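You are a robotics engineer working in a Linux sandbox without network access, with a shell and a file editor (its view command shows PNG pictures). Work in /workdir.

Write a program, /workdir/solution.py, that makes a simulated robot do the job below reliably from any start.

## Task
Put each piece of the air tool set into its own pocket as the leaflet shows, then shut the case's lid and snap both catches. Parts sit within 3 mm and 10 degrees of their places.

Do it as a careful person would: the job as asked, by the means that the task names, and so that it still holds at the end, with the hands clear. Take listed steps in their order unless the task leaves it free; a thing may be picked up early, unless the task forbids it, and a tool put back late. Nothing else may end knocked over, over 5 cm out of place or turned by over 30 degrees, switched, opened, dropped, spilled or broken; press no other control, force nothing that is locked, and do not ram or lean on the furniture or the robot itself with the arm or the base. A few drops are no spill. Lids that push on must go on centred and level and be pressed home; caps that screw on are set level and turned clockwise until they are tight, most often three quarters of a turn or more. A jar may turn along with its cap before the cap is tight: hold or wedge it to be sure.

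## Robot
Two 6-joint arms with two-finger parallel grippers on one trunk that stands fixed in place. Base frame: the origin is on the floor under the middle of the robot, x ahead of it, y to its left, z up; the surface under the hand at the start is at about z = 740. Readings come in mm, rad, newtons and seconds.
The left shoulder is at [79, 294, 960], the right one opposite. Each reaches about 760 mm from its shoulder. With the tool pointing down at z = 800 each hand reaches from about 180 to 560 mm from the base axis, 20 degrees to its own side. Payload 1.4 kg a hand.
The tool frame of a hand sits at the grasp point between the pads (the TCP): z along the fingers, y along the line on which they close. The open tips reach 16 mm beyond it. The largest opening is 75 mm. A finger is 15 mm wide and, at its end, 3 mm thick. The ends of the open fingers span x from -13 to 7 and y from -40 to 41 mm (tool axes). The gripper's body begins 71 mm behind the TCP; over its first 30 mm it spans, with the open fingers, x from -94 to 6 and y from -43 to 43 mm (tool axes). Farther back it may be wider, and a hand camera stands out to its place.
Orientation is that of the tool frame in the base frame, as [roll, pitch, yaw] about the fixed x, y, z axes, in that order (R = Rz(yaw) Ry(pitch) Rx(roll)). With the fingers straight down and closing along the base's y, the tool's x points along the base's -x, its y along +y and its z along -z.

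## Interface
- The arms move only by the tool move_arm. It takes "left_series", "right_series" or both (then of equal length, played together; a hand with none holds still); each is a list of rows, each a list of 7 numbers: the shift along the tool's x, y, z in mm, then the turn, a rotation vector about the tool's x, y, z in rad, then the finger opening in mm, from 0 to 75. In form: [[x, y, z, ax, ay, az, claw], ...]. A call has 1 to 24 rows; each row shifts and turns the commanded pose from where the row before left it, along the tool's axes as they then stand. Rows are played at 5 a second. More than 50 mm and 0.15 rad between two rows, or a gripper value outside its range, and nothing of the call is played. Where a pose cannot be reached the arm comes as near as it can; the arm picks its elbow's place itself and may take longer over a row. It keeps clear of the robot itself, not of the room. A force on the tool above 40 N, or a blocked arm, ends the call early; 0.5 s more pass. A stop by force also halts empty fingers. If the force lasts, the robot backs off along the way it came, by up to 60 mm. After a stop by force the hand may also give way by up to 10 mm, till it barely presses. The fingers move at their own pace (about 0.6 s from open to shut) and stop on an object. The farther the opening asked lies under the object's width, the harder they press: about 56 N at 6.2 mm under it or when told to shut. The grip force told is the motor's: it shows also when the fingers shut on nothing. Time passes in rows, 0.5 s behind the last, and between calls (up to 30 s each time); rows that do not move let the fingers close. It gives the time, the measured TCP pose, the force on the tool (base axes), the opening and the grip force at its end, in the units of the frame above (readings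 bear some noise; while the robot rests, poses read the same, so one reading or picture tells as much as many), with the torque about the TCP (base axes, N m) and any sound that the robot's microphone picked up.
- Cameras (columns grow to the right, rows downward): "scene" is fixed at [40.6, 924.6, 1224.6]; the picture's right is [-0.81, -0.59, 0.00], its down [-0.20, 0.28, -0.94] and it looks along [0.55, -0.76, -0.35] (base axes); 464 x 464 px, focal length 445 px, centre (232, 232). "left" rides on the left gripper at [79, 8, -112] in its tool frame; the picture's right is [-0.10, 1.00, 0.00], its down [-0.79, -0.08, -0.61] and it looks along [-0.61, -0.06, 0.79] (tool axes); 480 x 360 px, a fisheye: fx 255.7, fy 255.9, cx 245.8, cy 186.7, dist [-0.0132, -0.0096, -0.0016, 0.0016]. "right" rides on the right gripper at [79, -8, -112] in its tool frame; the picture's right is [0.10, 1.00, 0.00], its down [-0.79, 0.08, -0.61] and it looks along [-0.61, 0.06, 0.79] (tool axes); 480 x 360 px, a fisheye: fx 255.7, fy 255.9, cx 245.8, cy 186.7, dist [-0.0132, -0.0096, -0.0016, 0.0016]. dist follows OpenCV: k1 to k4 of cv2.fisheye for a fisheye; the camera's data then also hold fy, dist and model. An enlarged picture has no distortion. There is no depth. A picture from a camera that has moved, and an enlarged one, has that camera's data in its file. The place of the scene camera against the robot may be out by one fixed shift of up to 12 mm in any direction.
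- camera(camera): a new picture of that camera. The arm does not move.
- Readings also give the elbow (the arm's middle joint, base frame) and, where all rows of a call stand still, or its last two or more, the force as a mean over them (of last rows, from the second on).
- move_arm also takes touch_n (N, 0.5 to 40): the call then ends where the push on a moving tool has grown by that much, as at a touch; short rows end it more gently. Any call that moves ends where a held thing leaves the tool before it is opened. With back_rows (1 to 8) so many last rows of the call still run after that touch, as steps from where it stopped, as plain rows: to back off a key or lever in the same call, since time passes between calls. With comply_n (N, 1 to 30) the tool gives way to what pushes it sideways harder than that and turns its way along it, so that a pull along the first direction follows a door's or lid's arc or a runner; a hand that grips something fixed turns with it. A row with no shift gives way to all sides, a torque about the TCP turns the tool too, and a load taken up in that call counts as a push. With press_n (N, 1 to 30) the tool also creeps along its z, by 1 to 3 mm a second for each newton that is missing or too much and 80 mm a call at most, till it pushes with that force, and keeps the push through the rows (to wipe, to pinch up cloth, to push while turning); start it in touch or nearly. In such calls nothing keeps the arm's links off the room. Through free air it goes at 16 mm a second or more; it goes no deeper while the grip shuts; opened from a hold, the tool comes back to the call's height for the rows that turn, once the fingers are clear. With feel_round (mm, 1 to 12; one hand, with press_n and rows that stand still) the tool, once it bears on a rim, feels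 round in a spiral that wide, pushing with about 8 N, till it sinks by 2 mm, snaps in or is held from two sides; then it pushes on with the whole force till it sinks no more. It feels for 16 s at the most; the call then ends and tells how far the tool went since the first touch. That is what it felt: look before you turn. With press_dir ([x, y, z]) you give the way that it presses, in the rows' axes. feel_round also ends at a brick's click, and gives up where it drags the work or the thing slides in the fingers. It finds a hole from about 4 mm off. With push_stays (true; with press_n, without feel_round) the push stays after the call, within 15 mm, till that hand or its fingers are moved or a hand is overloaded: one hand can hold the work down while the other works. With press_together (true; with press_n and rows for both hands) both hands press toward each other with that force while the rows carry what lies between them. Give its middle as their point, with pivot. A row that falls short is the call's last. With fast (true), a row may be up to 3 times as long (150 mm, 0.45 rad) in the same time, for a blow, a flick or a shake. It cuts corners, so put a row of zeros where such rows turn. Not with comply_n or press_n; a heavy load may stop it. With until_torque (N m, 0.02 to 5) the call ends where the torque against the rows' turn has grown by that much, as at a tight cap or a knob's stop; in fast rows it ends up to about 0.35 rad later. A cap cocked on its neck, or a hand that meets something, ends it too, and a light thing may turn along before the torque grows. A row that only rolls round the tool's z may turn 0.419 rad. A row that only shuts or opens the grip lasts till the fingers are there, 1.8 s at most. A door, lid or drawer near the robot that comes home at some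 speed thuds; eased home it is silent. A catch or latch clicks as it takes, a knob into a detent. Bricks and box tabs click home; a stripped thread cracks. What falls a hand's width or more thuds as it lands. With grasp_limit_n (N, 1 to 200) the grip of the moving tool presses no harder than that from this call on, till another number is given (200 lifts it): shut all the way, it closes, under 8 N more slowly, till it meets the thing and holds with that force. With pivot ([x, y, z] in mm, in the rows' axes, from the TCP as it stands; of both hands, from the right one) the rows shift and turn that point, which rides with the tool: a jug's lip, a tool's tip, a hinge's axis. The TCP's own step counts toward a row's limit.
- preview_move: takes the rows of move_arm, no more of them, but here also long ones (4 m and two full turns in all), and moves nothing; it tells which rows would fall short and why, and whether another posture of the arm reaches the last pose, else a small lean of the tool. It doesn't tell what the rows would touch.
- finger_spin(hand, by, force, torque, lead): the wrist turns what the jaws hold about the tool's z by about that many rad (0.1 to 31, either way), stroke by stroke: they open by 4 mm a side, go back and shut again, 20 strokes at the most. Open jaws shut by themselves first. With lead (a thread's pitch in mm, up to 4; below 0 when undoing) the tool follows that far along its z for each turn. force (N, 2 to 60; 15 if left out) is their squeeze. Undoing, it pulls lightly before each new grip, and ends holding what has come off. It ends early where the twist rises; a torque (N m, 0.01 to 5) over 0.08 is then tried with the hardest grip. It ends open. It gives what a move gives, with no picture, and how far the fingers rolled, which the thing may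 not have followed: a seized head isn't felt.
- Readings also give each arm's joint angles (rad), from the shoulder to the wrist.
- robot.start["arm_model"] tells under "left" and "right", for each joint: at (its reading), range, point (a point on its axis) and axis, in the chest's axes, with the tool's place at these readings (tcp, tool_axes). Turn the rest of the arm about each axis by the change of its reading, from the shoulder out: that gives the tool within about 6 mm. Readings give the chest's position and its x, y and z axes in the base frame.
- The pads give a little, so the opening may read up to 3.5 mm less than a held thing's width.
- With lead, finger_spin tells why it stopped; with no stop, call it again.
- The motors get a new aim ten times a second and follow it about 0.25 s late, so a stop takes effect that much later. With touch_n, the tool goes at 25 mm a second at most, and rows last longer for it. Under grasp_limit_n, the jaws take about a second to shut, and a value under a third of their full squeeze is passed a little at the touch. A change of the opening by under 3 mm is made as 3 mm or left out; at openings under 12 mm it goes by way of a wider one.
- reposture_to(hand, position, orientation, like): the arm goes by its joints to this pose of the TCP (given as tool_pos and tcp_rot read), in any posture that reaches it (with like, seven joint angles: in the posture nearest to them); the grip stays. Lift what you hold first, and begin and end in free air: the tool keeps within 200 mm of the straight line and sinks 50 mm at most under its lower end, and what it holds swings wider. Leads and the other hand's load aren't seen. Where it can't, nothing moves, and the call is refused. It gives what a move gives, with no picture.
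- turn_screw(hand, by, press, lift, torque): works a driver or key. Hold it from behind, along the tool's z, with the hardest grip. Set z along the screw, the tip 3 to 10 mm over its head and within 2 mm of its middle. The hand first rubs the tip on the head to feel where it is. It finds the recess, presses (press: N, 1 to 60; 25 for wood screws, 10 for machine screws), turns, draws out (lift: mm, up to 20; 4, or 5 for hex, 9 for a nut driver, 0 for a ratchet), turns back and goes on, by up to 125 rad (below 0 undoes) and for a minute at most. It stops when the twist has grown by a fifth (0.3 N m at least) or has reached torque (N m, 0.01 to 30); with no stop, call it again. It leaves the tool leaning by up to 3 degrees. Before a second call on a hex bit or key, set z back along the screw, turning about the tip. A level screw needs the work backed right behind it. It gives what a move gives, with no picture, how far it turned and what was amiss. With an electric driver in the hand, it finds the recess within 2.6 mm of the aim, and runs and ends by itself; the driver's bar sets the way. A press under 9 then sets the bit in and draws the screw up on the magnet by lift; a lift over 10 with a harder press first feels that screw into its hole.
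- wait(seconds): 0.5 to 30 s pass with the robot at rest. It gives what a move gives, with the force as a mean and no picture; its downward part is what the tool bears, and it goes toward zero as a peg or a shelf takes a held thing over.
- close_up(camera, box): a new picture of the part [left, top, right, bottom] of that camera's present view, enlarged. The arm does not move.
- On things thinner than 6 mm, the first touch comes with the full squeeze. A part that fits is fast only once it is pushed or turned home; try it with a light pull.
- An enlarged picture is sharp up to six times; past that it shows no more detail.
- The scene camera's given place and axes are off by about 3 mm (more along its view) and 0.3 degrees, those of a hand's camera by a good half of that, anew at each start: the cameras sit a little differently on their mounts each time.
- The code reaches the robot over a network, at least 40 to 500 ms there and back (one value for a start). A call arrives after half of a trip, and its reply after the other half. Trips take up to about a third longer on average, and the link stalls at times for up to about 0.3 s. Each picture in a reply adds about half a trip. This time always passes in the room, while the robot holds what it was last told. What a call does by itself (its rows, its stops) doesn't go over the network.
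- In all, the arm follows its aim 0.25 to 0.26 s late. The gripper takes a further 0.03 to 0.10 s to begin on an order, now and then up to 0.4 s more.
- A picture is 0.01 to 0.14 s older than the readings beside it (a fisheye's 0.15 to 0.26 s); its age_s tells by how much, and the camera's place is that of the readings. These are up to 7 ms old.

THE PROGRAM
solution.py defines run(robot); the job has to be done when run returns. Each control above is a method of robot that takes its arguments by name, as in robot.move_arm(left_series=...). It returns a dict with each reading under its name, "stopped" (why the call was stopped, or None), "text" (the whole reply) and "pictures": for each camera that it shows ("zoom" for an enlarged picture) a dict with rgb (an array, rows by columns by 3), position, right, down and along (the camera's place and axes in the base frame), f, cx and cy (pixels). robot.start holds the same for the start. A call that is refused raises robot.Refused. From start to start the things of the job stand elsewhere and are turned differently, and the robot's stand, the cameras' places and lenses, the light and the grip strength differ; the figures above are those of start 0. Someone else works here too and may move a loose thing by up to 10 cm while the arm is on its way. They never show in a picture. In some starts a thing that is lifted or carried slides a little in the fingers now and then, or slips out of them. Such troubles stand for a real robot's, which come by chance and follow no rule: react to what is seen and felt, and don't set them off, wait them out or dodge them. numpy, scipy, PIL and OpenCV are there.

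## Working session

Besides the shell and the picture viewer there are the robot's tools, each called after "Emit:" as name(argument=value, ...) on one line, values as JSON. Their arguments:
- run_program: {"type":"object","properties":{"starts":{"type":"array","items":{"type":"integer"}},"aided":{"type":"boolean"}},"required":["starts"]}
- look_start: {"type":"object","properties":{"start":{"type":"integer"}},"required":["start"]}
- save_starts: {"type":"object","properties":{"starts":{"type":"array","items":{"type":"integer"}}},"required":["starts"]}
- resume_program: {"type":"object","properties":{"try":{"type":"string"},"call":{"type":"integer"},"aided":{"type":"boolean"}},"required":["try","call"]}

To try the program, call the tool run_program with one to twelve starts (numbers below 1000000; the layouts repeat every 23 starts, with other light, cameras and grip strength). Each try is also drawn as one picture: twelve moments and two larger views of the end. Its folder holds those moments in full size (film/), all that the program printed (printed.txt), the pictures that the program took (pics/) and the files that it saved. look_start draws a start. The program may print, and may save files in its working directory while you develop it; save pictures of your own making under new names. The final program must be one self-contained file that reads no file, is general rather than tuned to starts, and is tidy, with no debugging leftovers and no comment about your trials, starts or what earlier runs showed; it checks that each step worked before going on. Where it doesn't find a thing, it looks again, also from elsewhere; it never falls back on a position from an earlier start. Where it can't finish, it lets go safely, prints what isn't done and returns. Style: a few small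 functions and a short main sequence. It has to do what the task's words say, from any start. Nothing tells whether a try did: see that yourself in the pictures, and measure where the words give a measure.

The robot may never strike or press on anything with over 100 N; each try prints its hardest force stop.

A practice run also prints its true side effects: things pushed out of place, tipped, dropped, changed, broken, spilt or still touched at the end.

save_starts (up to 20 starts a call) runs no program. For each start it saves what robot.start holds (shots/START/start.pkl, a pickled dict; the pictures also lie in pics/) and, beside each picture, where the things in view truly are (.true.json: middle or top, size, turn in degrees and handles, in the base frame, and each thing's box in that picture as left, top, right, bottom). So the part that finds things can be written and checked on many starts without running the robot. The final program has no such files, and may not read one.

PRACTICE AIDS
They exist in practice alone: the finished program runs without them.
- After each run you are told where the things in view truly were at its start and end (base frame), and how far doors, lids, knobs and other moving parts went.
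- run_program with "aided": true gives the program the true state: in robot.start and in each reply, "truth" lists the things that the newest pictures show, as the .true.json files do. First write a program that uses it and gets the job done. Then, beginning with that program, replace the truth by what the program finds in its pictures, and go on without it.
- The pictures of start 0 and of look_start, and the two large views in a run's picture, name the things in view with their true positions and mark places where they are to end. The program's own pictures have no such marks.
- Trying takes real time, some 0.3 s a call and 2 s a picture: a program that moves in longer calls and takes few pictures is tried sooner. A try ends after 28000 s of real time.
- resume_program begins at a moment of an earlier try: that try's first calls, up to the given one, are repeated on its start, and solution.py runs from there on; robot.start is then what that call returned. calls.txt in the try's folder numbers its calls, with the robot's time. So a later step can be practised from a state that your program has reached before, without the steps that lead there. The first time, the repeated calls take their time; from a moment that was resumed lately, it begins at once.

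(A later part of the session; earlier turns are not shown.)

```bash
cd /workdir; cat n; W=170 ./n 053_start87 | tail -150
```

```text
#!/bin/sh
# n RUN [from] [to] : notes without routine lines
awk -F'[][]' -v a=${2:-0} -v b=${3:-99999} '$2+0>=a && $2+0<=b && /^\[/' $(ls -d /workdir/runs/$1* | head -1)/notes.txt | grep -v -e checkpoint ${X:+-e "$X"} | sed 's/  */ /g' | cut -c1-${W:-150}
[615] reply: None ['stops so far: 2, the hardest at 40 N']
[617] reply: None ['stops so far: 2, the hardest at 40 N']
[618] reply: None ['stops so far: 2, the hardest at 40 N']
[619] reply: None ['stops so far: 2, the hardest at 40 N']
[620] reply: None ['stops so far: 2, the hardest at 40 N']
[621] load pic 260 met 0.97 n 1 gap 45.80 grip [ 1.3 -0. -0.4 0.1 0.2 -0. ]
[621] INSERT yaw -1 pitch -15 q [0.29, 0.93, 1.24, 0.71, 1.65, 0.29] z -6.00
[622] reply: None ['stops so far: 2, the hardest at 40 N']
[623] load pic 261 met 0.95 n 2 gap 45.80 grip [ 1.3 -0. -0.4 0.1 0.2 -0. ]
[623] >> Setback: the case is not where it was.
[624] reply: None ['stops so far: 2, the hardest at 40 N']
[625] reply: None ['stops so far: 2, the hardest at 40 N']
[626] RELOCATE pic 262 right met 0.78 [487.3 -59.5] -0.94
[626] SET DOWN [ 509.8 -360. ] 0.00 tilt 0
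[627] reply: None ['stops so far: 2, the hardest at 40 N']
[628] load pic 263 met 0.95 n 2 gap 45.80 grip [ 1.3 -0. -0.4 0.1 0.2 -0. ]
[629] reply: None ['stops so far: 2, the hardest at 40 N']
[630] reply: None ['stops so far: 2, the hardest at 40 N']
[631] reply: None ['stops so far: 2, the hardest at 40 N']
[632] reply: None ['stops so far: 2, the hardest at 40 N']
[633] reply: None ['stops so far: 2, the hardest at 40 N']
[634] SEATED pic 264 straight connector met 0.98 [ 0.4 0.7 -0.1] mid [-29.6 98.2 3.1] TRUE [-27. 99. 4.] yaw 180 tilt 0 case [501.0
[635] SEATED pic 265 elbow connector met 0.98 [ 1.4 -0.2 0.7] mid [-25.7 36.3 3.1] TRUE [-21. 36. 3.] yaw 1 tilt 0 case [501.0, 
[636] SEATED pic 266 tee connector met 0.95 [ 1.3 -1.3 0.4] mid [18.1 41.2 3.1] TRUE [22. 40. 3.] yaw 0 tilt 0 case [501.0, -50
[637] SEATED pic 267 tire chuck met 0.94 [-0.4 1.1 -0.1] mid [-61.5 72.7 3. ] TRUE [-59. 73. 4.] yaw 0 tilt 9 case [501.0, 
[638] SEATED pic 268 blow gun met 0.70 [-1.1 0.3 -0. ] mid [30.6 63.2 2. ] TRUE [32. 64. 2.] yaw 0 tilt 0 case [501.0, -50
[639] reply: None ['stops so far: 2, the hardest at 40 N']
[640] reply: None ['stops so far: 2, the hardest at 40 N']
[641] SEATED pic 269 steel nipple met 0.89 [ 1.2 0.2 -0.1] mid [-24.6 -32.8 10.5] TRUE [-21. -32. 10.] yaw 181 tilt 0 case [501.0
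[642] SEATED pic 270 steel nipple met 0.93 [0.5 0.7 0.5] mid [-62.5 -32.8 10.5] TRUE [-60. -33. 10.] yaw 181 tilt 0 case [501.0
[643] SEATED pic 271 steel nipple met 0.82 [-0.9 0.6 0.6] mid [-43.6 -1.8 10.5] TRUE [-41. -2. 10.] yaw 183 tilt 0 case [501.0
[644] SEATED pic 272 hex reducer met 0.99 [ 0.5 -0.7 -0.2] mid [-58.5 -71.8 8. ] TRUE [-55. -73. 8.] yaw 0 tilt 0 case [501.0, 
[645] reply: None ['stops so far: 2, the hardest at 40 N']
[646] again pic 273 tape roll (array([-1.5, 0.1, 0. ]), 0)
[646] PICK tape roll right [ 508.4 -359.9 749. ] z0 0.00 yaw 0 pitch -15 tilt 0 w 48 t 1502.20
[647] reply: None ['stops so far: 2, the hardest at 40 N']
[649] reply: None ['stops so far: 2, the hardest at 40 N']
[650] reply: None ['stops so far: 2, the hardest at 40 N']
[651] reply: None ['stops so far: 2, the hardest at 40 N']
[652] load pic 275 met 0.97 n 1 gap 45.40 grip [-0.1 0. 1.9 0.1 -0.2 -0. ]
[652] INSERT yaw -1 pitch -15 q [0.29, 0.93, 1.24, 0.72, 1.65, 0.29] z -6.00
[653] reply: None ['stops so far: 2, the hardest at 40 N']
[654] load pic 276 met 0.97 n 2 gap 45.40 grip [-0.1 0. 1.9 0.1 -0.2 -0. ]
[654] >> Setback: the case is not where it was.
[655] reply: None ['stops so far: 2, the hardest at 40 N']
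[656] reply: None ['stops so far: 2, the hardest at 40 N']
[657] RELOCATE pic 277 right met 0.77 [487.3 -59.7] -0.94
[657] SET DOWN [ 509.8 -360. ] 0.00 tilt 0
[658] reply: None ['stops so far: 2, the hardest at 40 N']
[659] load pic 278 met 0.95 n 2 gap 45.40 grip [-0.1 0. 1.9 0.1 -0.2 -0. ]
[660] reply: None ['stops so far: 2, the hardest at 40 N']
[661] reply: None ['stops so far: 2, the hardest at 40 N']
[662] reply: None ['stops so far: 2, the hardest at 40 N']
[663] reply: None ['stops so far: 2, the hardest at 40 N']
[664] reply: None ['stops so far: 2, the hardest at 40 N']
[665] SEATED pic 279 straight connector met 0.89 [ 0.3 0.7 -0.1] mid [-29.6 98.2 3.1] TRUE [-27. 99. 4.] yaw 180 tilt 0 case [501.0
[666] NOT SEATED pic 280 elbow connector met 0.36 [ 0.1 1.1 -1.4] mid [-25.7 36.3 3.1] TRUE [-21. 36. 3.] yaw 1 tilt 0 case [501.0, 
[667] NOT SEATED pic 281 tee connector met 0.31 [ 1.2 -0.1 -0.9] mid [18.1 41.2 3.1] TRUE [22. 40. 3.] yaw 0 tilt 0 case [501.0, -50
[668] NOT SEATED pic 282 tire chuck met 0.26 [0.4 0.3 0.8] mid [-61.5 72.7 3. ] TRUE [-59. 73. 4.] yaw 0 tilt 9 case [501.0, 
[669] NOT SEATED pic 283 blow gun met 0.41 [-2.8 1.6 0.7] mid [30.6 63.2 2. ] TRUE [32. 64. 2.] yaw 0 tilt 0 case [501.0, -50
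[670] reply: None ['stops so far: 2, the hardest at 40 N']
[671] reply: None ['stops so far: 2, the hardest at 40 N']
[672] SEATED pic 284 steel nipple met 0.85 [-2.1 1.7 -0.1] mid [-24.6 -32.8 10.5] TRUE [-21. -32. 10.] yaw 181 tilt 0 case [501.0
[673] SEATED pic 285 steel nipple met 0.88 [0.5 0.7 0.5] mid [-62.5 -32.8 10.5] TRUE [-60. -33. 10.] yaw 181 tilt 0 case [501.0
[674] SEATED pic 286 steel nipple met 0.81 [-0.9 0.5 0.7] mid [-43.6 -1.8 10.5] TRUE [-41. -2. 10.] yaw 183 tilt 0 case [501.0
[675] SEATED pic 287 hex reducer met 1.00 [ 0.5 -0.7 -0.4] mid [-58.5 -71.8 8. ] TRUE [-55. -73. 8.] yaw 0 tilt 0 case [501.0, 
[676] reply: None ['stops so far: 2, the hardest at 40 N']
[678] reply: None ['stops so far: 2, the hardest at 40 N']
[680] reply: None ['stops so far: 2, the hardest at 40 N']
[681] JUDGE pic 290 elbow connector [462.3 -23. 772. ] True loose [] TRUE [480.0, -14.0, 767.0] 0
[682] reply: None ['stops so far: 2, the hardest at 40 N']
[684] reply: None ['stops so far: 2, the hardest at 40 N']
[686] reply: stopped in row 2 (right hand): the force on the tool passed its limit at 40 N (the readings are from after the stop); the commanded pose is now the measured 
[686] >> Setback: an arm was stopped: stopped in row 2 (right hand): the force on the tool passed its limit at 40 N (the readings are from after the stop); the commanded 
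[687] reply: stopped in row 5 (right hand): the force on the tool passed its limit at 40 N (the readings are from after the stop); the commanded pose is now the measured 
[688] reply: None ['stops so far: 4, the hardest at 40 N']
[690] RELOCATE pic 294 right met 0.72 [461.9 -74.1] -1.03
[691] reply: None ['stops so far: 4, the hardest at 40 N']
[692] reply: None ['stops so far: 4, the hardest at 40 N']
[693] NOT SEATED pic 295 straight connector met 0.34 [ 0.9 -0.1 -0. ] mid [-29.6 98.2 3.1] TRUE [-27. 99. 4.] yaw 180 tilt 0 case [501.0
[694] NOT SEATED pic 296 elbow connector met 0.12 [ 1.2 -0.2 -0.5] mid [-25.7 36.3 3.1] TRUE [-21. 36. 3.] yaw 1 tilt 0 case [501.0, 
[695] reply: None ['stops so far: 4, the hardest at 40 N']
[696] reply: None ['stops so far: 4, the hardest at 40 N']
[697] NOT SEATED pic 297 steel nipple met 0.18 [-2.1 0.3 0.1] mid [-24.6 -32.8 10.5] TRUE [-60. -33. 10.] yaw 181 tilt 0 case [501.0
[698] NOT SEATED pic 298 steel nipple met 0.28 [ 0.7 0.6 -0.2] mid [-62.5 -32.8 10.5] TRUE [-60. -33. 10.] yaw 181 tilt 0 case [501.0
[699] NOT SEATED pic 299 steel nipple met 0.13 [-0.9 0.9 -0.1] mid [-43.6 -1.8 10.5] TRUE [-60. -33. 10.] yaw 181 tilt 0 case [501.0
[700] NOT SEATED pic 300 hex reducer met 0.14 [-0.7 -0.6 -0. ] mid [-58.5 -71.8 8. ] TRUE [-55. -73. 8.] yaw 0 tilt 0 case [501.0, 
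[701] reply: None ['stops so far: 4, the hardest at 40 N']
[702] reply: None ['stops so far: 4, the hardest at 40 N']
[704] reply: None ['stops so far: 4, the hardest at 40 N']
[706] reply: None ['stops so far: 4, the hardest at 40 N']
[707] JUDGE pic 303 straight connector [434. 24.6 772. ] True [(1.22, 1), (1.22, 1), (1.2, 1)] loose [(array([457.5, 38.7, 767. ]), 1)] TRUE [474.0, 49.0, 768.0] 0
[708] reply: None ['stops so far: 4, the hardest at 40 N']
[709] again pic 304 straight connector (array([0. , 2.1, 0. ]), -1)
[709] PICK straight connector left [457.5 40.9 767. ] z0 18.75 yaw -93 pitch -14 tilt 6 w 16.40 t 1628.50
[710] reply: None ['stops so far: 4, the hardest at 40 N']
[712] reply: None ['stops so far: 4, the hardest at 40 N']
[713] reply: None ['stops so far: 4, the hardest at 40 N']
[714] reply: None ['stops so far: 4, the hardest at 40 N']
[715] reply: None ['stops so far: 4, the hardest at 40 N']
[716] reply: None ['stops so far: 4, the hardest at 40 N']
[717] load pic 306 met 0.99 n 1 gap 14.90 grip [-2.2 0. 3. 0.2 -1.9 0.5]
[717] INSERT yaw -90 pitch -14 q [0.62, 0.86, 1.38, 0.76, 1.37, -0.94] z -5.20
[718] reply: None ['stops so far: 4, the hardest at 40 N']
[719] load pic 307 met 0.98 n 2 gap 14.90 grip [-2.2 0. 3. 0.2 -1.9 0.5]
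[719] >> Setback: the case is not where it was.
[720] reply: None ['stops so far: 4, the hardest at 40 N']
[721] reply: None ['stops so far: 4, the hardest at 40 N']
[722] RELOCATE pic 308 left met 0.69 [487.3 -60.8] -0.96
[722] SET DOWN [419.7 195. ] 60.00 tilt 0
[723] reply: None ['stops so far: 4, the hardest at 40 N']
[724] load pic 309 met 0.98 n 2 gap 14.90 grip [-2.2 0. 3. 0.2 -1.9 0.5]
[725] reply: None ['stops so far: 4, the hardest at 40 N']
[726] reply: None ['stops so far: 4, the hardest at 40 N']
[727] reply: None ['stops so far: 4, the hardest at 40 N']
[728] reply: None ['stops so far: 4, the hardest at 40 N']
[729] reply: None ['stops so far: 4, the hardest at 40 N']
[730] reply: None ['stops so far: 4, the hardest at 40 N']
[731] reply: None ['stops so far: 4, the hardest at 40 N']
[732] reply: None ['stops so far: 4, the hardest at 40 N']
[733] again pic 310 straight connector (array([ 1.1, -1.4, 0. ]), 0)
[733] PICK straight connector left [420.8 193.6 748.2] z0 -0.05 yaw -30 pitch 0 tilt 0 w 16.40 t 1687.20
[734] reply: None ['stops so far: 4, the hardest at 40 N']
[736] reply: None ['stops so far: 4, the hardest at 40 N']
[737] reply: None ['stops so far: 4, the hardest at 40 N']
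[738] reply: None ['stops so far: 4, the hardest at 40 N']
[739] load pic 312 met 0.99 n 1 gap 15.80 grip [-0.7 -0. -0.6 0. 0.5 -0.5]
[739] INSERT yaw -91 pitch 0 q [0.65, 1.09, 0.96, 1.08, 1.56, -0.95] z -5.01
[740] reply: None ['stops so far: 4, the hardest at 40 N']
[741] load pic 313 met 0.93 n 2 gap 15.80 grip [-0.7 -0. -0.6 0. 0.5 -0.5]
[741] case met 0.69 miss [ 2.2 0.3 23.1 0.1 -0. 0.3] z 18.08 znom 18.09 mid [-27.4 98.5 26.3] TRUE [-24. 98. 27.] yaw 180 tilt 0 case [501.0
[742] reply: None ['stops so far: 4, the hardest at 40 N']
[743] case met 0.69 miss [-1.4 -0.7 -0.3 0. 0.1 -0.1] z -5.31 znom -5.30 mid [-31. 97.5 2.9] TRUE [-28. 97. 4.] yaw 180 tilt 0 case [501.0
[744] reply: None ['stops so far: 4, the hardest at 40 N']
[745] reply: None ['stops so far: 4, the hardest at 40 N']
[746] reply: None ['stops so far: 4, the hardest at 40 N']
[747] SEATED pic 315 straight connector met 0.88 [-1.2 -0.5 -0.4] mid [-29.6 98.2 3.1] TRUE [-28. 97. 3.] yaw 180 tilt 0 case [501.0
[748] reply: None ['stops so far: 4, the hardest at 40 N']
[749] reply: None ['stops so far: 4, the hardest at 40 N']
[750] reply: None ['stops so far: 4, the hardest at 40 N']
[752] reply: None ['stops so far: 4, the hardest at 40 N']
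[754] reply: None ['stops so far: 4, the hardest at 40 N']
[755] JUDGE pic 318 elbow connector [436.9 -37.4 772. ] True loose [] TRUE [480.0, -14.0, 767.0] 0
[756] reply: None ['stops so far: 4, the hardest at 40 N']
[758] reply: None ['stops so far: 4, the hardest at 40 N']
[760] reply: stopped in row 2 (right hand): the force on the tool passed its limit at 40 N (the readings are from after the stop); the commanded pose is now the measured 
[760] >> Setback: an arm was stopped: stopped in row 2 (right hand): the force on the tool passed its limit at 40 N (the readings are from after the stop); the commanded 
[761] reply: None ['stops so far: 5, the hardest at 40 N']
[761] >> Not done: check the pockets, shut the lid, snap the left catch, snap the right catch
[761] real 1689.91 cpu 354.09 calls 761 pics 320
```

View /workdir/runs/053_start87/film.png

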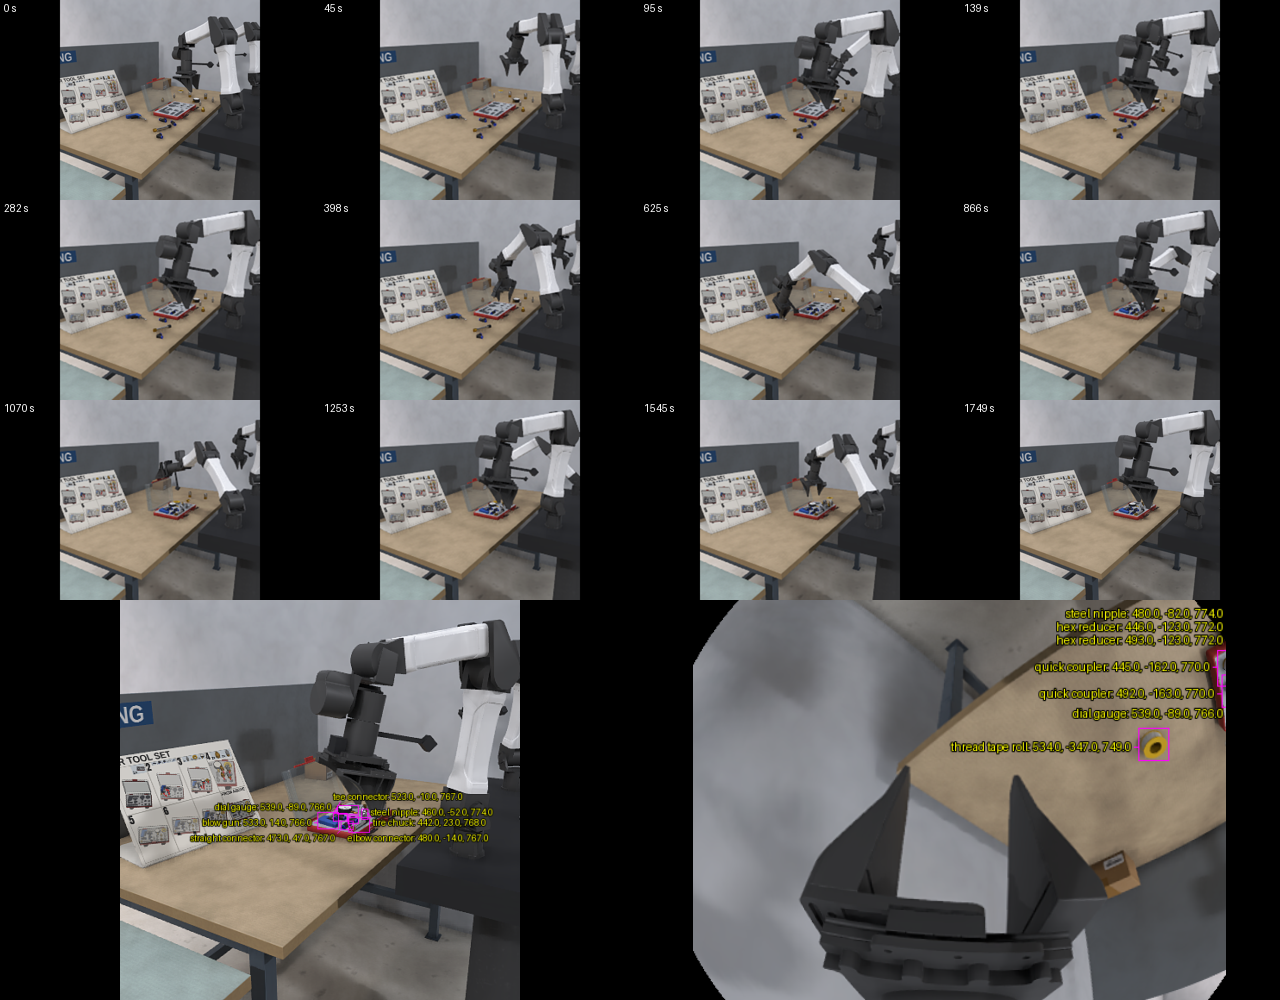

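```bash
cd /workdir; X="reply: None" W=190 ./n 053_start87 0 620 | grep -v -e "load pic" -e "again pic" | awk 'NR<45 || /Setback|RELOC|reply|lid|LID|draw|DRAW/' | head -120
```

```text
[71] SURVEY pic 41 () {} missing [('steel nipple', 1)]
[74] PICK straight connector left [400.2 148.1 748.2] z0 -0.05 yaw -41 pitch 0 tilt 0 w 16.40 t 177.60
[80] INSERT yaw -91 pitch 0 q [0.65, 1.09, 0.96, 1.09, 1.57, -0.94] z -5.20
[82] case met 0.96 miss [ 0.7 2.2 23.3 0.1 -0.1 0.2] z 18.12 znom 19.07 mid [-29. 100.4 26.4] TRUE [-25. 101. 27.] yaw 180 tilt 0 case [501.0
[84] case met 0.95 miss [-0. 0.7 -0.1 -0.1 -0.3 0.1] z -5.28 znom -4.32 mid [-29.7 98.9 3. ] TRUE [-26. 99. 4.] yaw 180 tilt 1 case [501.0
[88] SEATED pic 47 straight connector met 0.89 [-0.3 0.7 -0.2] mid [-29.6 98.2 3.1] TRUE [-26. 99. 3.] yaw 180 tilt 0 case [501.0
[91] >> Setback: the elbow connector cannot be brought to its pocket.
[94] RELOCATE pic 50 left met 1.00 [487.1 -60.6] -1.02
[97] RELOCATE pic 51 right met 1.00 [487.4 -59.7] -1.05
[99] TAB pic 52 right [ 2.3 -4. -3.3] met 0.96
[103] DRAWN 0 of 0 [487.4 -59.7] true [502.0, -50.0, 752.0]
[103] SWING right 108.00 15 gap 49.80
[109] DRAWN 0 of 0 [487.4 -59.7] true None
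[109] SWING right 15 108.00 gap 50.00
[117] RELOCATE pic 55 right met 1.00 [487.3 -59.7] -1.00
[125] JUDGE pic 58 elbow connector [713.9 73.2 748. ] False [] loose [] TRUE [394.0, 336.0, 748.0] 0
[127] SUSPECTS pic 59 elbow connector [713.9 73.2 748. ] [] []
[129] SUSPECTS pic 60 elbow connector [660. 0. 750.] [(0.67, 31), (-0.04, 9)] []
[131] SUSPECTS pic 61 elbow connector [660. 180. 750.] [] []
[133] SUSPECTS pic 62 elbow connector [480. 0. 750.] [(0.92, 11), (0.62, 15), (0.62, 16)] [array([380.5, 28.2, 769.5])]
[139] JUDGE pic 65 elbow connector [380.5 28.2 769.5] False [(0.81, 29), (0.8, 29), (0.8, 28)] loose [] TRUE [394.0, 336.0, 748.0] 0
[141] SUSPECTS pic 66 elbow connector [480. 180. 750.] [(0.64, 16), (0.58, 7), (0.54, 15)] []
[147] JUDGE pic 69 elbow connector [544.1 44.4 772. ] False [(-0.24, 24)] loose [] TRUE [394.0, 336.0, 748.0] 0
[154] JUDGE pic 72 elbow connector [542.9 -25.6 772. ] False [] loose [] TRUE [394.0, 336.0, 748.0] 0
[156] SUSPECTS pic 73 elbow connector [ 660. -180. 750.] [(0.56, 10), (0.55, 5)] []
[159] SUSPECTS pic 74 elbow connector [660. 360. 750.] [] []
[162] SUSPECTS pic 75 elbow connector [ 480. -180. 750.] [(0.53, 16), (0.53, 16), (0.52, 29)] []
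[165] SUSPECTS pic 76 elbow connector [480. 360. 750.] [] [array([383.2, 331.5, 748.2])]
[171] JUDGE pic 79 elbow connector [383.2 331.5 748.2] True [(1.75, 0), (1.75, 0), (1.75, 0)] loose [] TRUE [394.0, 336.0, 748.0] 0
[173] PICK elbow connector left [381.7 329.8 748.2] z0 -0.08 yaw -2 pitch -15 tilt 0 w 32 t 514.80
[180] INSERT yaw -1 pitch -15 q [0.67, 1.1, 0.91, 0.91, 1.72, 0.63] z -5.20
[182] case met 0.96 miss [-0.3 0.1 24.2 -0.1 -0. -0.1] z 19.04 znom 19.10 mid [-26. 36.4 27.3] TRUE [-22. 37. 26.] yaw 0 tilt 1 case [501.0, 
[184] case met 0.96 miss [ 0.5 -0.1 1.3 0.1 0.1 0. ] z -3.94 znom -3.88 mid [-25.2 36.1 4.3] TRUE [-21. 36. 4.] yaw 0 tilt 1 case [501.0, 
[188] SEATED pic 85 elbow connector met 0.94 [ 1.9 -0.1 -0.5] mid [-25.7 36.3 3.1] TRUE [-21. 36. 3.] yaw 0 tilt 0 case [501.0, 
[190] PICK tee connector left [470.3 131.3 748.2] z0 -0.07 yaw -9 pitch -28 tilt 0 w 32 t 549.40
[196] INSERT yaw -91 pitch -28 q [0.54, 1.12, 0.91, 0.85, 1.15, -0.99] z -4.61
[198] case met 0.96 miss [ 1.4 1.9 18.1 0.7 0.3 -0. ] z 13.45 znom 13.55 mid [19.5 43. 21.7] TRUE [23. 43. 22.] yaw 0 tilt 3 case [501.0, -51
[200] case met 0.95 miss [ 0.9 -1.5 1.1 -0. -0.1 -0.1] z -3.49 znom -3.40 mid [18.9 39.8 4.7] TRUE [22. 40. 4.] yaw 0 tilt 3 case [501.0, -51
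[204] SEATED pic 91 tee connector met 0.91 [ 1. -1.4 0.3] mid [18.1 41.2 3.1] TRUE [22. 40. 3.] yaw 0 tilt 0 case [501.0, -51
[206] PICK tire chuck left [419.1 239.6 749.1] z0 0.10 yaw -117 pitch 0 tilt 0 w 12 t 583.10
[212] INSERT yaw -91 pitch 0 q [0.73, 1.05, 1.05, 1.04, 1.57, -0.86] z -4.74
[214] case met 0.92 miss [ 4.2 2.6 20.3 -0.2 0.2 0.2] z 15.59 znom 16.28 mid [-57.3 75.4 24.6] TRUE [-54. 76. 26.] yaw 0 tilt 9 case [501.0, 
[216] case met 0.94 miss [ 0.1 0.4 -1.3 0.2 0.2 -0. ] z -6.04 znom -5.35 mid [-61.4 73. 3. ] TRUE [-58. 73. 4.] yaw 0 tilt 9 case [501.0, 
[221] SEATED pic 97 tire chuck met 0.85 [-0.2 1.2 -0.2] mid [-61.5 72.7 3. ] TRUE [-59. 74. 4.] yaw 0 tilt 9 case [501.0, 
[289] reply: stopped in row 9 (right hand): the force on the tool changed by as much as was asked; the commanded pose now lies on the row's line, as far along as the tool got ["stopped in ro
[290] reply: stopped in row 3 (right hand): the force on the tool passed its limit at 40 N (the readings are from after the stop); the commanded pose is now the measured one ['stops so far: 
[290] >> Setback: the fingers met something on their way to the steel nipple.
[291] reply: stopped in row 4 (right hand): the force on the tool passed its limit at 40 N (the readings are from after the stop); the commanded pose is now the measured one ['stops so far: 
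[293] RELOCATE pic 130 right met 0.98 [487.4 -60.3] -1.11
[410] RELOCATE pic 173 left met 0.96 [486.6 -60.9] -1.12
[417] DRAWN 0 of 0 [486.6 -60.9] true [501.0, -51.0, 752.0]
[433] DRAWN 0 of 0 [486.6 -60.9] true None
[440] RELOCATE pic 179 left met 0.96 [486.7 -61.3] -1.05
[453] reply: stopped in row 5 (right hand): the held thing left the tool; the commanded pose is now the measured one ['stops so far: 2, the hardest at 40 N', 'stopped in row 5 (right hand): 
[453] >> Setback: the hex reducer slipped out of the jaws.
[456] RELOCATE pic 183 right met 0.97 [487.3 -60.2] -0.94
[560] >> Setback: the case is not where it was.
[563] RELOCATE pic 232 right met 0.78 [487.7 -59.8] -1.04
[591] >> Setback: the case is not where it was.
[594] RELOCATE pic 247 right met 0.76 [487.1 -59.7] -0.99
```

```bash
cd /workdir; X="reply: None" W=230 ./n 053_start87 505 625 | cut -c1-200; ls runs/053_start87 | head -50; cat tmp/v.py
```

```text
[508] load pic 203 met 0.95 n 1 gap 23.90 grip [ 0. -0. -0.7 -0. -0.2 -0. ]
[508] INSERT yaw -1 pitch 0 q [0.3, 0.79, 1.52, 0.84, 1.57, 0.32] z -15.50
[510] load pic 204 met 0.87 n 2 gap 23.90 grip [ 0. -0. -0.7 -0. -0.2 -0. ]
[510] case met 0.77 miss [ 2.9 -0.2 31.9 -0.4 -0.2 0.3] z 16.36 znom 16.80 mid [ -55.8 -111. 38.4] TRUE [ -52. -111. 36.] yaw 35 tilt 1 case [501
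[512] case met 0.66 miss [-1. 0.3 6. 0.2 0. -0.1] z -9.50 znom -9.06 mid [ -59.5 -112. 12.5] TRUE [ -56. -112. 11.] yaw 34 tilt 0 case [501
[514] case met 0.67 miss [-1.3 0.3 0.8 0.3 -0.1 -0. ] z -14.68 znom -14.25 mid [ -59.8 -112.2 7.3] TRUE [ -56. -112. 6.] yaw 34 tilt 1 case [501
[518] NOT SEATED pic 207 quick coupler met 0.37 [0.2 1.3 0. ] mid [ -58.5 -111.9 6.5] TRUE [ -56. -112. 6.] yaw 34 tilt 0 case [501
[524] JUDGE pic 210 quick coupler [ 427. -171.1 772. ] True loose [] TRUE [445.0, -162.0, 770.0] 0
[527] SEATED pic 211 straight connector met 0.98 [ 0.3 0.8 -0.1] mid [-29.6 98.2 3.1] TRUE [-27. 99. 4.] yaw 180 tilt 0 case [501.0
[528] SEATED pic 212 elbow connector met 0.97 [ 1.4 -0.2 0.7] mid [-25.7 36.3 3.1] TRUE [-21. 36. 3.] yaw 1 tilt 0 case [501.0, 
[529] SEATED pic 213 tee connector met 0.95 [ 1.3 -1.3 0.3] mid [18.1 41.2 3.1] TRUE [22. 40. 3.] yaw 0 tilt 0 case [501.0, -50
[530] SEATED pic 214 tire chuck met 0.97 [-0.4 1.1 -0.1] mid [-61.5 72.7 3. ] TRUE [-59. 73. 4.] yaw 0 tilt 9 case [501.0, 
[531] SEATED pic 215 blow gun met 0.69 [-1.1 0.3 -0. ] mid [30.6 63.2 2. ] TRUE [32. 64. 2.] yaw 0 tilt 0 case [501.0, -50
[534] SEATED pic 216 steel nipple met 0.90 [ 1.2 0.2 -0.2] mid [-24.6 -32.8 10.5] TRUE [-21. -32. 10.] yaw 181 tilt 0 case [501.0
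[535] SEATED pic 217 steel nipple met 0.89 [0.5 0.8 0.3] mid [-62.5 -32.8 10.5] TRUE [-60. -33. 10.] yaw 181 tilt 0 case [501.0
[536] SEATED pic 218 steel nipple met 0.83 [-1. 0.5 0.7] mid [-43.6 -1.8 10.5] TRUE [-41. -2. 10.] yaw 183 tilt 0 case [501.0
[537] NOT SEATED pic 219 tape roll met 0.19 [-0.9 0.9 0. ] mid [ 45.8 -101.8 3. ] TRUE [ 49. -101. 3.] yaw -7 tilt 0 case [501
[538] NOT SEATED pic 220 dial gauge met 0.34 [-1.8 -0.8 -0.8] mid [ 35.3 -37.8 2.5] TRUE [ 38. -39. 2.] yaw 0 tilt 0 case [501.0, 
[539] NOT SEATED pic 221 hex reducer met 0.32 [-0.7 -1.3 0. ] mid [-11.7 -71.8 8. ] TRUE [ -8. -73. 8.] yaw 180 tilt 0 case [501.0
[540] SEATED pic 222 hex reducer met 0.97 [ 0.5 -0.7 -0.1] mid [-58.5 -71.8 8. ] TRUE [-55. -73. 8.] yaw 0 tilt 0 case [501.0, 
[541] NOT SEATED pic 223 quick coupler met 0.25 [-0.2 -0.4 0. ] mid [ -11.7 -111.9 6.5] TRUE [ -9. -113. 6.] yaw 64 tilt 0 case [501
[542] NOT SEATED pic 224 quick coupler met 0.24 [0.9 0.8 0. ] mid [ -58.5 -111.9 6.5] TRUE [ -56. -112. 6.] yaw 34 tilt 0 case [501
[548] JUDGE pic 227 tape roll [ 531.4 -162.8 772. ] True [(1.39, 1), (1.39, 1), (1.39, 1)] loose [(array([ 528.9, -162.9, 767.1]), 1)] TRUE [550.0, -151.0, 767.0] 0
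[550] again pic 228 tape roll (array([ 0.2, -0.3, 0. ]), 0)
[550] PICK tape roll right [ 529.1 -163.1 767.1] z0 18.06 yaw 4 pitch -14 tilt 2 w 48 t 1318.20
[558] load pic 230 met 0.97 n 1 gap 46.00 grip [ 0.4 -0.1 -1.6 -0. -1.7 0. ]
[558] INSERT yaw -1 pitch -14 q [0.29, 0.95, 1.22, 0.73, 1.65, 0.29] z -6.00
[560] load pic 231 met 0.98 n 2 gap 46.00 grip [ 0.4 -0.1 -1.6 -0. -1.7 0. ]
[560] >> Setback: the case is not where it was.
[563] RELOCATE pic 232 right met 0.78 [487.7 -59.8] -1.04
[563] SET DOWN [ 509.8 -360. ] 0.00 tilt 0
[565] load pic 233 met 0.95 n 2 gap 46.00 grip [ 0.4 -0.1 -1.6 -0. -1.7 0. ]
[571] SEATED pic 234 straight connector met 0.87 [ 0.3 0.7 -0.1] mid [-29.6 98.2 3.1] TRUE [-27. 99. 4.] yaw 180 tilt 0 case [501.0
[572] SEATED pic 235 elbow connector met 0.98 [ 1.4 -0.2 0.6] mid [-25.7 36.3 3.1] TRUE [-21. 36. 3.] yaw 1 tilt 0 case [501.0, 
[573] SEATED pic 236 tee connector met 0.96 [ 1.3 -1.3 0.4] mid [18.1 41.2 3.1] TRUE [22. 40. 3.] yaw 0 tilt 0 case [501.0, -50
[574] SEATED pic 237 tire chuck met 0.94 [-0.4 1.1 -0.1] mid [-61.5 72.7 3. ] TRUE [-59. 73. 4.] yaw 0 tilt 9 case [501.0, 
[575] SEATED pic 238 blow gun met 0.70 [-1. 0.3 -0. ] mid [30.6 63.2 2. ] TRUE [32. 64. 2.] yaw 0 tilt 0 case [501.0, -50
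[578] SEATED pic 239 steel nipple met 0.88 [ 1.1 0.2 -0.2] mid [-24.6 -32.8 10.5] TRUE [-21. -32. 10.] yaw 181 tilt 0 case [501.0
[579] SEATED pic 240 steel nipple met 0.90 [0.5 0.7 0.2] mid [-62.5 -32.8 10.5] TRUE [-60. -33. 10.] yaw 181 tilt 0 case [501.0
[580] SEATED pic 241 steel nipple met 0.82 [-0.9 0.6 0.5] mid [-43.6 -1.8 10.5] TRUE [-41. -2. 10.] yaw 183 tilt 0 case [501.0
[581] SEATED pic 242 hex reducer met 0.99 [ 0.5 -0.7 -0.3] mid [-58.5 -71.8 8. ] TRUE [-55. -73. 8.] yaw 0 tilt 0 case [501.0, 
[583] again pic 243 tape roll (array([-0.6, 1.8, 0. ]), 0)
[583] PICK tape roll right [ 509.2 -358.2 749. ] z0 0.00 yaw 0 pitch -15 tilt 0 w 48 t 1381.00
[589] load pic 245 met 0.97 n 1 gap 45.60 grip [-0.2 0. 1.3 0.1 -0. -0. ]
[589] INSERT yaw -1 pitch -15 q [0.29, 0.93, 1.25, 0.72, 1.65, 0.3] z -6.00
[591] load pic 246 met 0.97 n 2 gap 45.60 grip [-0.2 0. 1.3 0.1 -0. -0. ]
[591] >> Setback: the case is not where it was.
[594] RELOCATE pic 247 right met 0.76 [487.1 -59.7] -0.99
[594] SET DOWN [ 509.8 -360. ] 0.00 tilt 0
[596] load pic 248 met 0.96 n 2 gap 45.60 grip [-0.2 0. 1.3 0.1 -0. -0. ]
[602] SEATED pic 249 straight connector met 0.98 [ 0.4 0.7 -0.1] mid [-29.6 98.2 3.1] TRUE [-27. 99. 4.] yaw 180 tilt 0 case [501.0
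[603] SEATED pic 250 elbow connector met 0.98 [ 1.4 -0.2 0.7] mid [-25.7 36.3 3.1] TRUE [-21. 36. 3.] yaw 1 tilt 0 case [501.0, 
[604] SEATED pic 251 tee connector met 0.96 [ 1.3 -1.3 0.3] mid [18.1 41.2 3.1] TRUE [22. 40. 3.] yaw 0 tilt 0 case [501.0, -50
[605] SEATED pic 252 tire chuck met 0.96 [-0.4 1.1 -0.1] mid [-61.5 72.7 3. ] TRUE [-59. 73. 4.] yaw 0 tilt 9 case [501.0, 
[606] SEATED pic 253 blow gun met 0.70 [-1.1 0.3 -0. ] mid [30.6 63.2 2. ] TRUE [32. 64. 2.] yaw 0 tilt 0 case [501.0, -50
[609] SEATED pic 254 steel nipple met 0.89 [ 1.2 0.2 -0.2] mid [-24.6 -32.8 10.5] TRUE [-21. -32. 10.] yaw 181 tilt 0 case [501.0
[610] SEATED pic 255 steel nipple met 0.93 [0.6 0.7 0.4] mid [-62.5 -32.8 10.5] TRUE [-60. -33. 10.] yaw 181 tilt 0 case [501.0
[611] SEATED pic 256 steel nipple met 0.83 [-1. 0.6 0.6] mid [-43.6 -1.8 10.5] TRUE [-41. -2. 10.] yaw 183 tilt 0 case [501.0
[612] SEATED pic 257 hex reducer met 0.99 [ 0.5 -0.7 -0.4] mid [-58.5 -71.8 8. ] TRUE [-55. -73. 8.] yaw 0 tilt 0 case [501.0, 
[614] again pic 258 tape roll (array([-3.3, 1.1, 0. ]), 0)
[614] PICK tape roll right [ 506.6 -358.9 749. ] z0 0.00 yaw 0 pitch -15 tilt 0 w 48 t 1439.60
[621] load pic 260 met 0.97 n 1 gap 45.80 grip [ 1.3 -0. -0.4 0.1 0.2 -0. ]
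[621] INSERT yaw -1 pitch -15 q [0.29, 0.93, 1.24, 0.71, 1.65, 0.29] z -6.00
[623] load pic 261 met 0.95 n 2 gap 45.80 grip [ 1.3 -0. -0.4 0.1 0.2 -0. ]
[623] >> Setback: the case is not where it was.
calls.txt
ck_117.pkl
ck_171.pkl
ck_188.pkl
ck_204.pkl
ck_221.pkl
ck_236.pkl
ck_259.pkl
ck_284.pkl
ck_290.pkl
ck_293.pkl
ck_315.pkl
ck_333.pkl
ck_352.pkl
ck_370.pkl
ck_391.pkl
ck_407.pkl
ck_440.pkl
ck_453.pkl
ck_456.pkl
ck_462.pkl
ck_482.pkl
ck_500.pkl
ck_518.pkl
ck_524.pkl
ck_542.pkl
ck_548.pkl
ck_560.pkl
ck_568.pkl
ck_581.pkl
ck_591.pkl
ck_599.pkl
ck_612.pkl
ck_623.pkl
ck_631.pkl
ck_644.pkl
ck_654.pkl
ck_662.pkl
ck_675.pkl
ck_681.pkl
ck_686.pkl
ck_690.pkl
ck_700.pkl
ck_707.pkl
ck_71.pkl
ck_719.pkl
ck_727.pkl
ck_730.pkl
ck_747.pkl
ck_755.pkl
from rep import *
# v.py run:pic,pic run:pic ...
ims=[]
for a in sys.argv[1:]:
    r,p=a.split(':'); L=Log(r)
    for i in p.split(','): ims.append(cv2.resize(L.view(int(i)).picture['rgb'],(340,340)))
montage(ims,min(4,len(ims)))
```

```bash
cd /workdir; ./py tmp/v.py 053_start87:231,232,261,262,291,292,293,294
```

```text
(680, 1360, 3)
```

View /workdir/tmp/a.png

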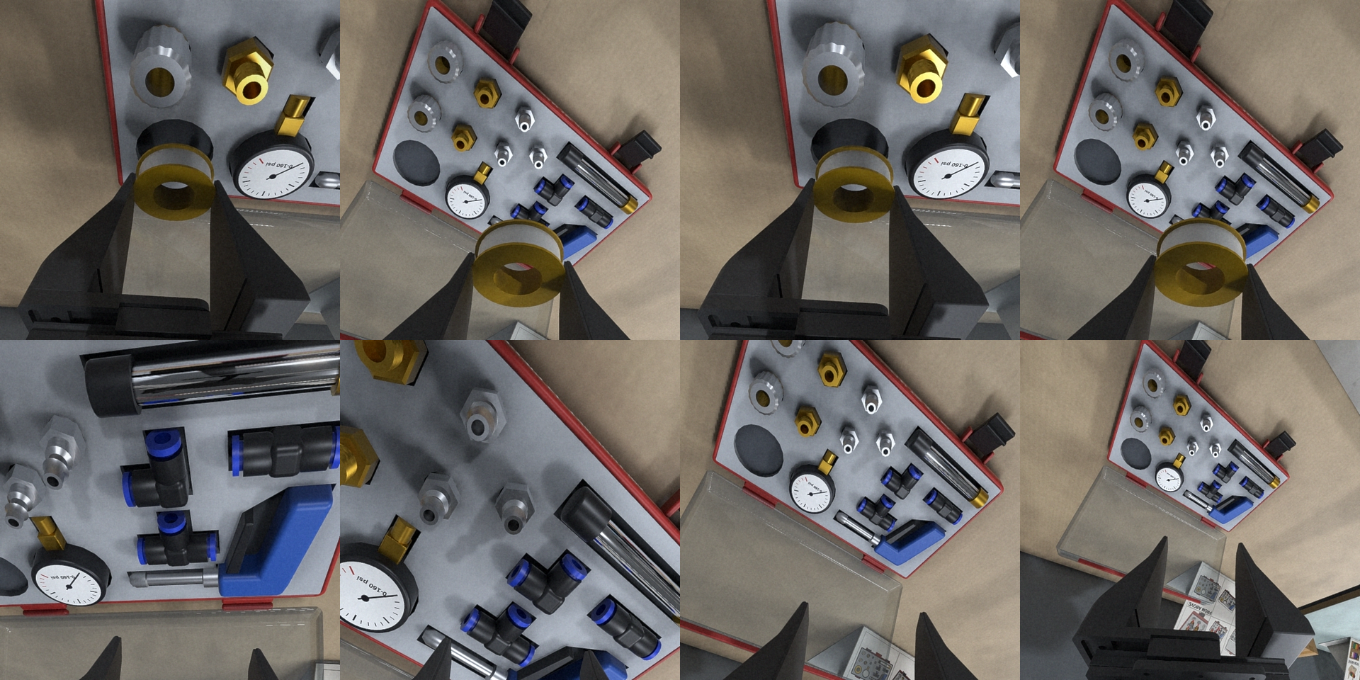

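```bash
cd /workdir; sed -n 1,215p src/c_vision.py
```

```text
# ---------------------------------------------------------------- pictures

SPANS = 3, 2, 1.2, 0.8, 0.5     # how far a fit looks for edges, round by round


class View:
    """A picture, the true pose of its camera and the things known to stand in the way, as (shape, pose)."""

    def __init__(self, picture, camera, screens=()):
        self.picture, self.screens = picture, list(screens)
        self.camera, self.eye = camera, camera[:3, 3]
        self.rgb = cv2.GaussianBlur(picture['rgb'].astype(np.float32), (0, 0), 0.7)
        self.size, self.wood = np.array(self.rgb.shape[1::-1]), table_colour(self.rgb)

    def project(self, points):
        """Pixel indices of points; those behind the camera fall far outside."""
        lens = self.picture
        local = apply(inv(self.camera), points)
        flat = local[..., :2] / np.maximum(local[..., 2:], 1e-3)
        if 'dist' in lens:
            angle = np.arctan2(norm(local[..., :2], axis=-1), local[..., 2])[..., None]
            flat = unit(local[..., :2]) * angle * np.polyval([*lens['dist'][::-1], 1], angle ** 2)
        return flat * (lens['f'], lens.get('fy', lens['f'])) + (lens['cx'] - 0.5, lens['cy'] - 0.5)

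    def shows(self, points, margin=0):
        """Which of the points lie in the picture with nothing known before them."""
        pixels, rays = self.project(points), unit(points - self.eye)
        shown = ((pixels > margin) & (pixels < self.size - 1 - margin)).all(-1)
        for shape, T in self.screens:
            offset = apply(T, shape.middle) - self.eye
            near = shown & ((rays @ offset) ** 2 > offset @ offset - shape.radius ** 2)
            if near.any():
                shown[near] = shape.cast(apply(inv(T), self.eye), apply(inv(T), points[near]))[1] > 0.99
        return shown

    def flatten(self, frame, reach, scale):
        """The picture laid on a frame's xy plane, rows along x, and where it is valid."""
        xs, ys = (np.arange(-int(r * scale), int(r * scale) + 1) / scale for r in reach)
        points = apply(frame, np.stack(np.broadcast_arrays(xs[:, None], ys, 0), -1))
        pixels = np.clip(self.project(points), -9, 9999).astype(np.float32)
        spacing = norm(np.diff(pixels[len(xs) // 2, len(ys) // 2:][:2], axis=0))
        smooth = cv2.GaussianBlur(self.rgb, (0, 0), spacing * 0.35) if spacing > 1.8 else self.rgb
        image = cv2.remap(smooth, pixels, None, cv2.INTER_LINEAR, borderMode=cv2.BORDER_REPLICATE)
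        seen = self.shows(points[::3, ::3].reshape(-1, 3)).reshape(points[::3, ::3].shape[:2])
        seen = seen.repeat(3, 0).repeat(3, 1)[:len(xs), :len(ys)].astype(np.uint8)
        return image, cv2.erode(seen, np.ones((5, 5))) > 0

    def unveiled(self):
        """The view with haze evened out, so that parts show through the lid."""
        view = View(self.picture, self.camera, self.screens)
        small = cv2.resize(self.picture['rgb'], None, fx=0.25, fy=0.25, interpolation=cv2.INTER_AREA)
        ground = cv2.resize(cv2.medianBlur(small, 21), self.size.tolist()).astype(np.float32) + 1
        view.rgb = np.clip(self.wood * (1 + 1.8 * (self.rgb / ground - 1)), 0, 255).astype(np.float32)
        return view

    def bare(self, case):
        """The view with the foam and its pockets tinted like the table, so that what lies on them stands out."""
        view, labels = View(self.picture, self.camera, self.screens), np.zeros(self.rgb.shape[:2], np.uint8)
        for index, outline in enumerate(FOAM_OUTLINES):
            corners = np.clip(self.project(apply(case, prism(outline, 0, 0))), -4000, 4000)
            cv2.fillPoly(labels, [np.round(corners * 8).astype(np.int32)], 2 if index else 1, shift=3)
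        colours = [np.median(self.rgb[labels == i], 0) if i and i in labels else self.wood for i in range(3)]
        view.rgb = (self.wood + 8) * (self.rgb + 8) / (cv2.GaussianBlur(np.float32(colours)[labels], (0, 0), 1.2) + 8)
        view.rgb = np.float32(np.maximum(view.rgb - 8, 0))
        return view

    def edge_offsets(self, pixels, normals, span, white):
        """How far along each normal the best edge lies, in pixels, and how distinct it is.

        With white, only a rise to the foam's brightness counts as an edge.
        """
        steps = np.arange(-int(2 * span) - 4, int(2 * span) + 5) / 2
        spots = (pixels[:, None] + steps[:, None] * normals[:, None]).transpose(2, 0, 1)[::-1]
        line = np.stack([map_coordinates(self.rgb[..., c], spots, order=1, mode='nearest') for c in range(3)], -1)
        change, steps = line[:, 4:] - line[:, :-4], steps[2:-2]
        if white:
            level = np.percentile(line.min(2), 90)
            strength = change[..., 1] / (0.2 * level) * ramp(line[:, 4:].min(2) / level, 0.4, 0.6)
        else:
            strength = norm(change, axis=2) / (0.12 * norm(line[:, 2:-2], axis=2) + 6)
        peaks = (strength[:, 1:-1] >= strength[:, 2:]) & (strength[:, 1:-1] >= strength[:, :-2])
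        merit = peaks * np.tanh(strength[:, 1:-1] / 2) * np.exp(-0.7 * (steps[1:-1] / span) ** 2)
        rows, best = np.arange(len(pixels)), merit.argmax(1) + 1
        before, peak, after = (strength[rows, best + i] for i in (-1, 0, 1))
        offsets = steps[best] + np.clip(0.25 * (before - after) / np.minimum(before - 2 * peak + after, -1e-6), -1, 1)
        return offsets, ramp(peak, 0.3, 1) * (merit.max(1) > 0)


def fit(view, shape, guess, slack, spans=(2.5, 1.5, 1, 0.7, 0.5), yaw=0):
    """Refine the pose of a shape (None for the foam) on its edges; gives the pose and the share of edges met.

    slack is how far the guess may be off, in mm and degrees: along and about its own axes, turned by yaw.
    """
    centre = pose(shape.middle if shape else (0, 0, 0)) @ turned(Z, yaw)
    slack = np.r_[slack[:3], np.radians(slack[3:])]
    moved = lambda x: guess @ centre @ pose(x[:3] * slack[:3], x[3:] * slack[3:]) @ inv(centre)
    x, met = np.zeros(6), 0.0
    for span in spans:
        T = moved(x)
        points, tangents, normals = shape.edges(apply(inv(T), view.eye)) if shape else FOAM_EDGES
        shown = view.shows(apply(T, points + normals), 4) & view.shows(apply(T, points - normals), 4)
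        if shown.sum() < 25:
            return T, 0.0
        points, tangents, normals = points[shown], tangents[shown], normals[shown]
        pixels, ahead, beside = (view.project(apply(T, points + way * 0.1)) for way in (0, tangents, normals))
        across = unit(ahead - pixels)[:, ::-1] * (1, -1)
        across *= np.sign(np.sum(across * (beside - pixels), 1))[:, None]
        scale = np.median(norm(beside - pixels, axis=1)) * 10
        offsets, weights = view.edge_offsets(pixels, across, max(span * scale, 1.5), white=not shape)
        miss = lambda x: (np.sum((view.project(apply(moved(x), points)) - pixels) * across, 1) - offsets) / scale
        slopes = np.array([(miss(x + 0.01 * axis) - miss(x)) / 0.01 for axis in np.eye(6)]).T
        for _ in range(4):
            errors = miss(x)
            trust = slopes.T * weights / (1 + (3 * errors / span) ** 2) * 1500 / len(points)
            x = x - np.linalg.solve(trust @ slopes + np.eye(6), trust @ errors + x)
        met = np.mean(weights * (abs(miss(x)) < 0.3 + 0.6 / scale))
    return moved(x), met


def spot_case(view, guess, reach, yaws, sizes):
    """Rough pose of the case, from the best match of the foam's pattern round the guess."""
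    scale = 0.4
    image, seen = view.flatten(guess, np.add(reach, (150, 200)), scale)
    light = image.min(2)
    level = 0.8 * np.percentile(light[seen], 100 - 2.2e5 / light.size)
    white = np.where(light > level, 1, -1).astype(np.float32) * seen
    matches = []
    for yaw, size in itertools.product(yaws, sizes):
        stamp = np.zeros((121, 161), np.float32)
        layers = [(FOAM_OUTLINES[0] * 1.15, -1), (FOAM_OUTLINES[0], 1)] + [(o, -1) for o in FOAM_OUTLINES[1:]]
        for outline, value in layers:
            corners = (outline @ turned(Z, yaw)[:2, :2].T * size * scale)[:, ::-1] + (80, 60)
            cv2.fillPoly(stamp, [np.round(corners * 8).astype(np.int32)], value, shift=3)
        _, score, _, (col, row) = cv2.minMaxLoc(cv2.matchTemplate(white, stamp / size, cv2.TM_CCORR))
        matches.append((score, yaw, size, *(np.array([row + 60.5, col + 80.5]) - np.array(white.shape) / 2) / scale))
    _, yaw, size, x, y = max(matches)
    T = guess @ pose((x, y, 0)) @ turned(Z, yaw)
    T[:3, 3] = view.eye + (T[:3, 3] - view.eye) / size
    return T


def fit_case(view, guess, spans=(3, 2, 1, 0.7, 0.5)):
    return fit(view, None, guess, (20, 20, 20, 6, 6, 6), spans)


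def foam_brightness(view, case):
    """How bright the foam shows against the table; a shut lid dims it."""
    points = apply(case, FOAM_EDGES[0] + 2 * FOAM_EDGES[2])
    cols, rows = view.project(points[view.shows(points)]).astype(int).T
    return np.percentile(view.rgb[rows, cols, 1], 65) / view.wood[1]


# ---------------------------------------------------------------- telling the parts from the table

STAMP = 105     # side of a template, in pixels


def table_colour(rgb):
    pixels = rgb[::4, ::4].reshape(-1, 3) + 1
    warm, red = np.log(pixels[:, 0] / pixels[:, 2]), np.log(pixels[:, 0] / pixels[:, 1])
    wooden = (warm > 0.15) & (warm < 0.8) & (red < 0.35) & (pixels[:, 0] > 70)
    return np.median(pixels[wooden] if wooden.sum() > 200 else pixels, 0)


def colour_maps(image, wood):
    """How black, blue, brassy and grey each pixel is, against the table's colour."""
    level = np.log((image + 8) / (wood + 8))
    warm = level[..., 0] - level[..., 2]
    blue, brass = ramp(-warm, 0.7, 1.1), ramp(warm, 0.2, 0.5)
    black = ramp(-level.mean(2), 0.65, 1) * (1 - blue) * (1 - brass)
    return np.dstack([black, blue, brass, ramp(-warm, 0.12, 0.28) * (1 - blue) * (1 - black)]).astype(np.float32)


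def edge_map(image, full):
    """Edges as vectors at twice their angle, of length 1 from the contrast full on."""
    gx, gy = (cv2.Sobel(image, cv2.CV_32F, *order) / 8 for order in ((1, 0), (0, 1)))
    cosine, sine = (np.einsum('ijk->ij', product) for product in (gx * gx - gy * gy, 2 * gx * gy))
    size = np.hypot(cosine, sine) + 1e-9
    return np.dstack([cosine, sine]) * (ramp(np.sqrt(size), full / 4, full) / size)[..., None]


def picture_maps(view, frame, reach, scale):
    """The four colour maps and the two edge maps of a square on a frame's plane."""
    image, seen = view.flatten(frame, (reach, reach), scale)
    return np.dstack([colour_maps(image, view.wood), edge_map(np.log(image + 15), 0.1)]) * seen[..., None]


def stamp(shape, T, eye, scale):
    """Weights that score picture_maps for a posed shape; T and the eye are in the maps' frame."""
    solids = [apply(T, solid) for solid in shape.solids]
    labels = np.full((STAMP, STAMP), 9, np.uint8)
    for i in np.argsort([-norm(solid.mean(0) - eye) for solid in solids]):
        flat = (eye + (solids[i] - eye) * eye[2] / (eye[2] - solids[i][:, 2:]))[:, 1::-1] * scale + STAMP // 2
        label = GREY if shape.colours[i] == CHROME else int(shape.colours[i])
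        cv2.fillConvexPoly(labels, cv2.convexHull(np.round(flat * 8).astype(np.int32)), label, shift=3)
    layers = (labels[..., None] == np.arange(5)).astype(np.float32)
    edges = edge_map(cv2.GaussianBlur(layers, (0, 0), 0.7), 0.3)
    inner, outer = (cv2.dilate(np.float32(labels < 9), np.ones((size, size))) for size in (5, 13))
    rim = (outer - inner)[..., None] / np.sum(outer - inner)
    areas = np.sqrt(np.bincount(labels.ravel())[:4], dtype=np.float32)
    return np.dstack([layers[..., :4] / (areas * areas.sum() + 1) - rim, edges / np.sum(edges ** 2)]) / 2


def matches(view, shape, poses, play):
    """(score, pose) for each of the poses, which share their middle and may shift across the line of sight by play."""
    middle = apply(poses[0], shape.middle)
    frame = pose(middle)
    frame[:3, :3] = np.linalg.svd((middle - view.eye)[None])[2][::-1].T
    reach = shape.radius + 0.6 * play + 8
    scale = (STAMP // 2 + 0.01) / reach
    spectrum = fft.rfft2(picture_maps(view, frame, reach, scale), axes=(0, 1))
    shifts = fft.fftfreq(STAMP) * STAMP / scale
    allowed = np.hypot(shifts[:, None], shifts) <= play
    for T in poses:
```

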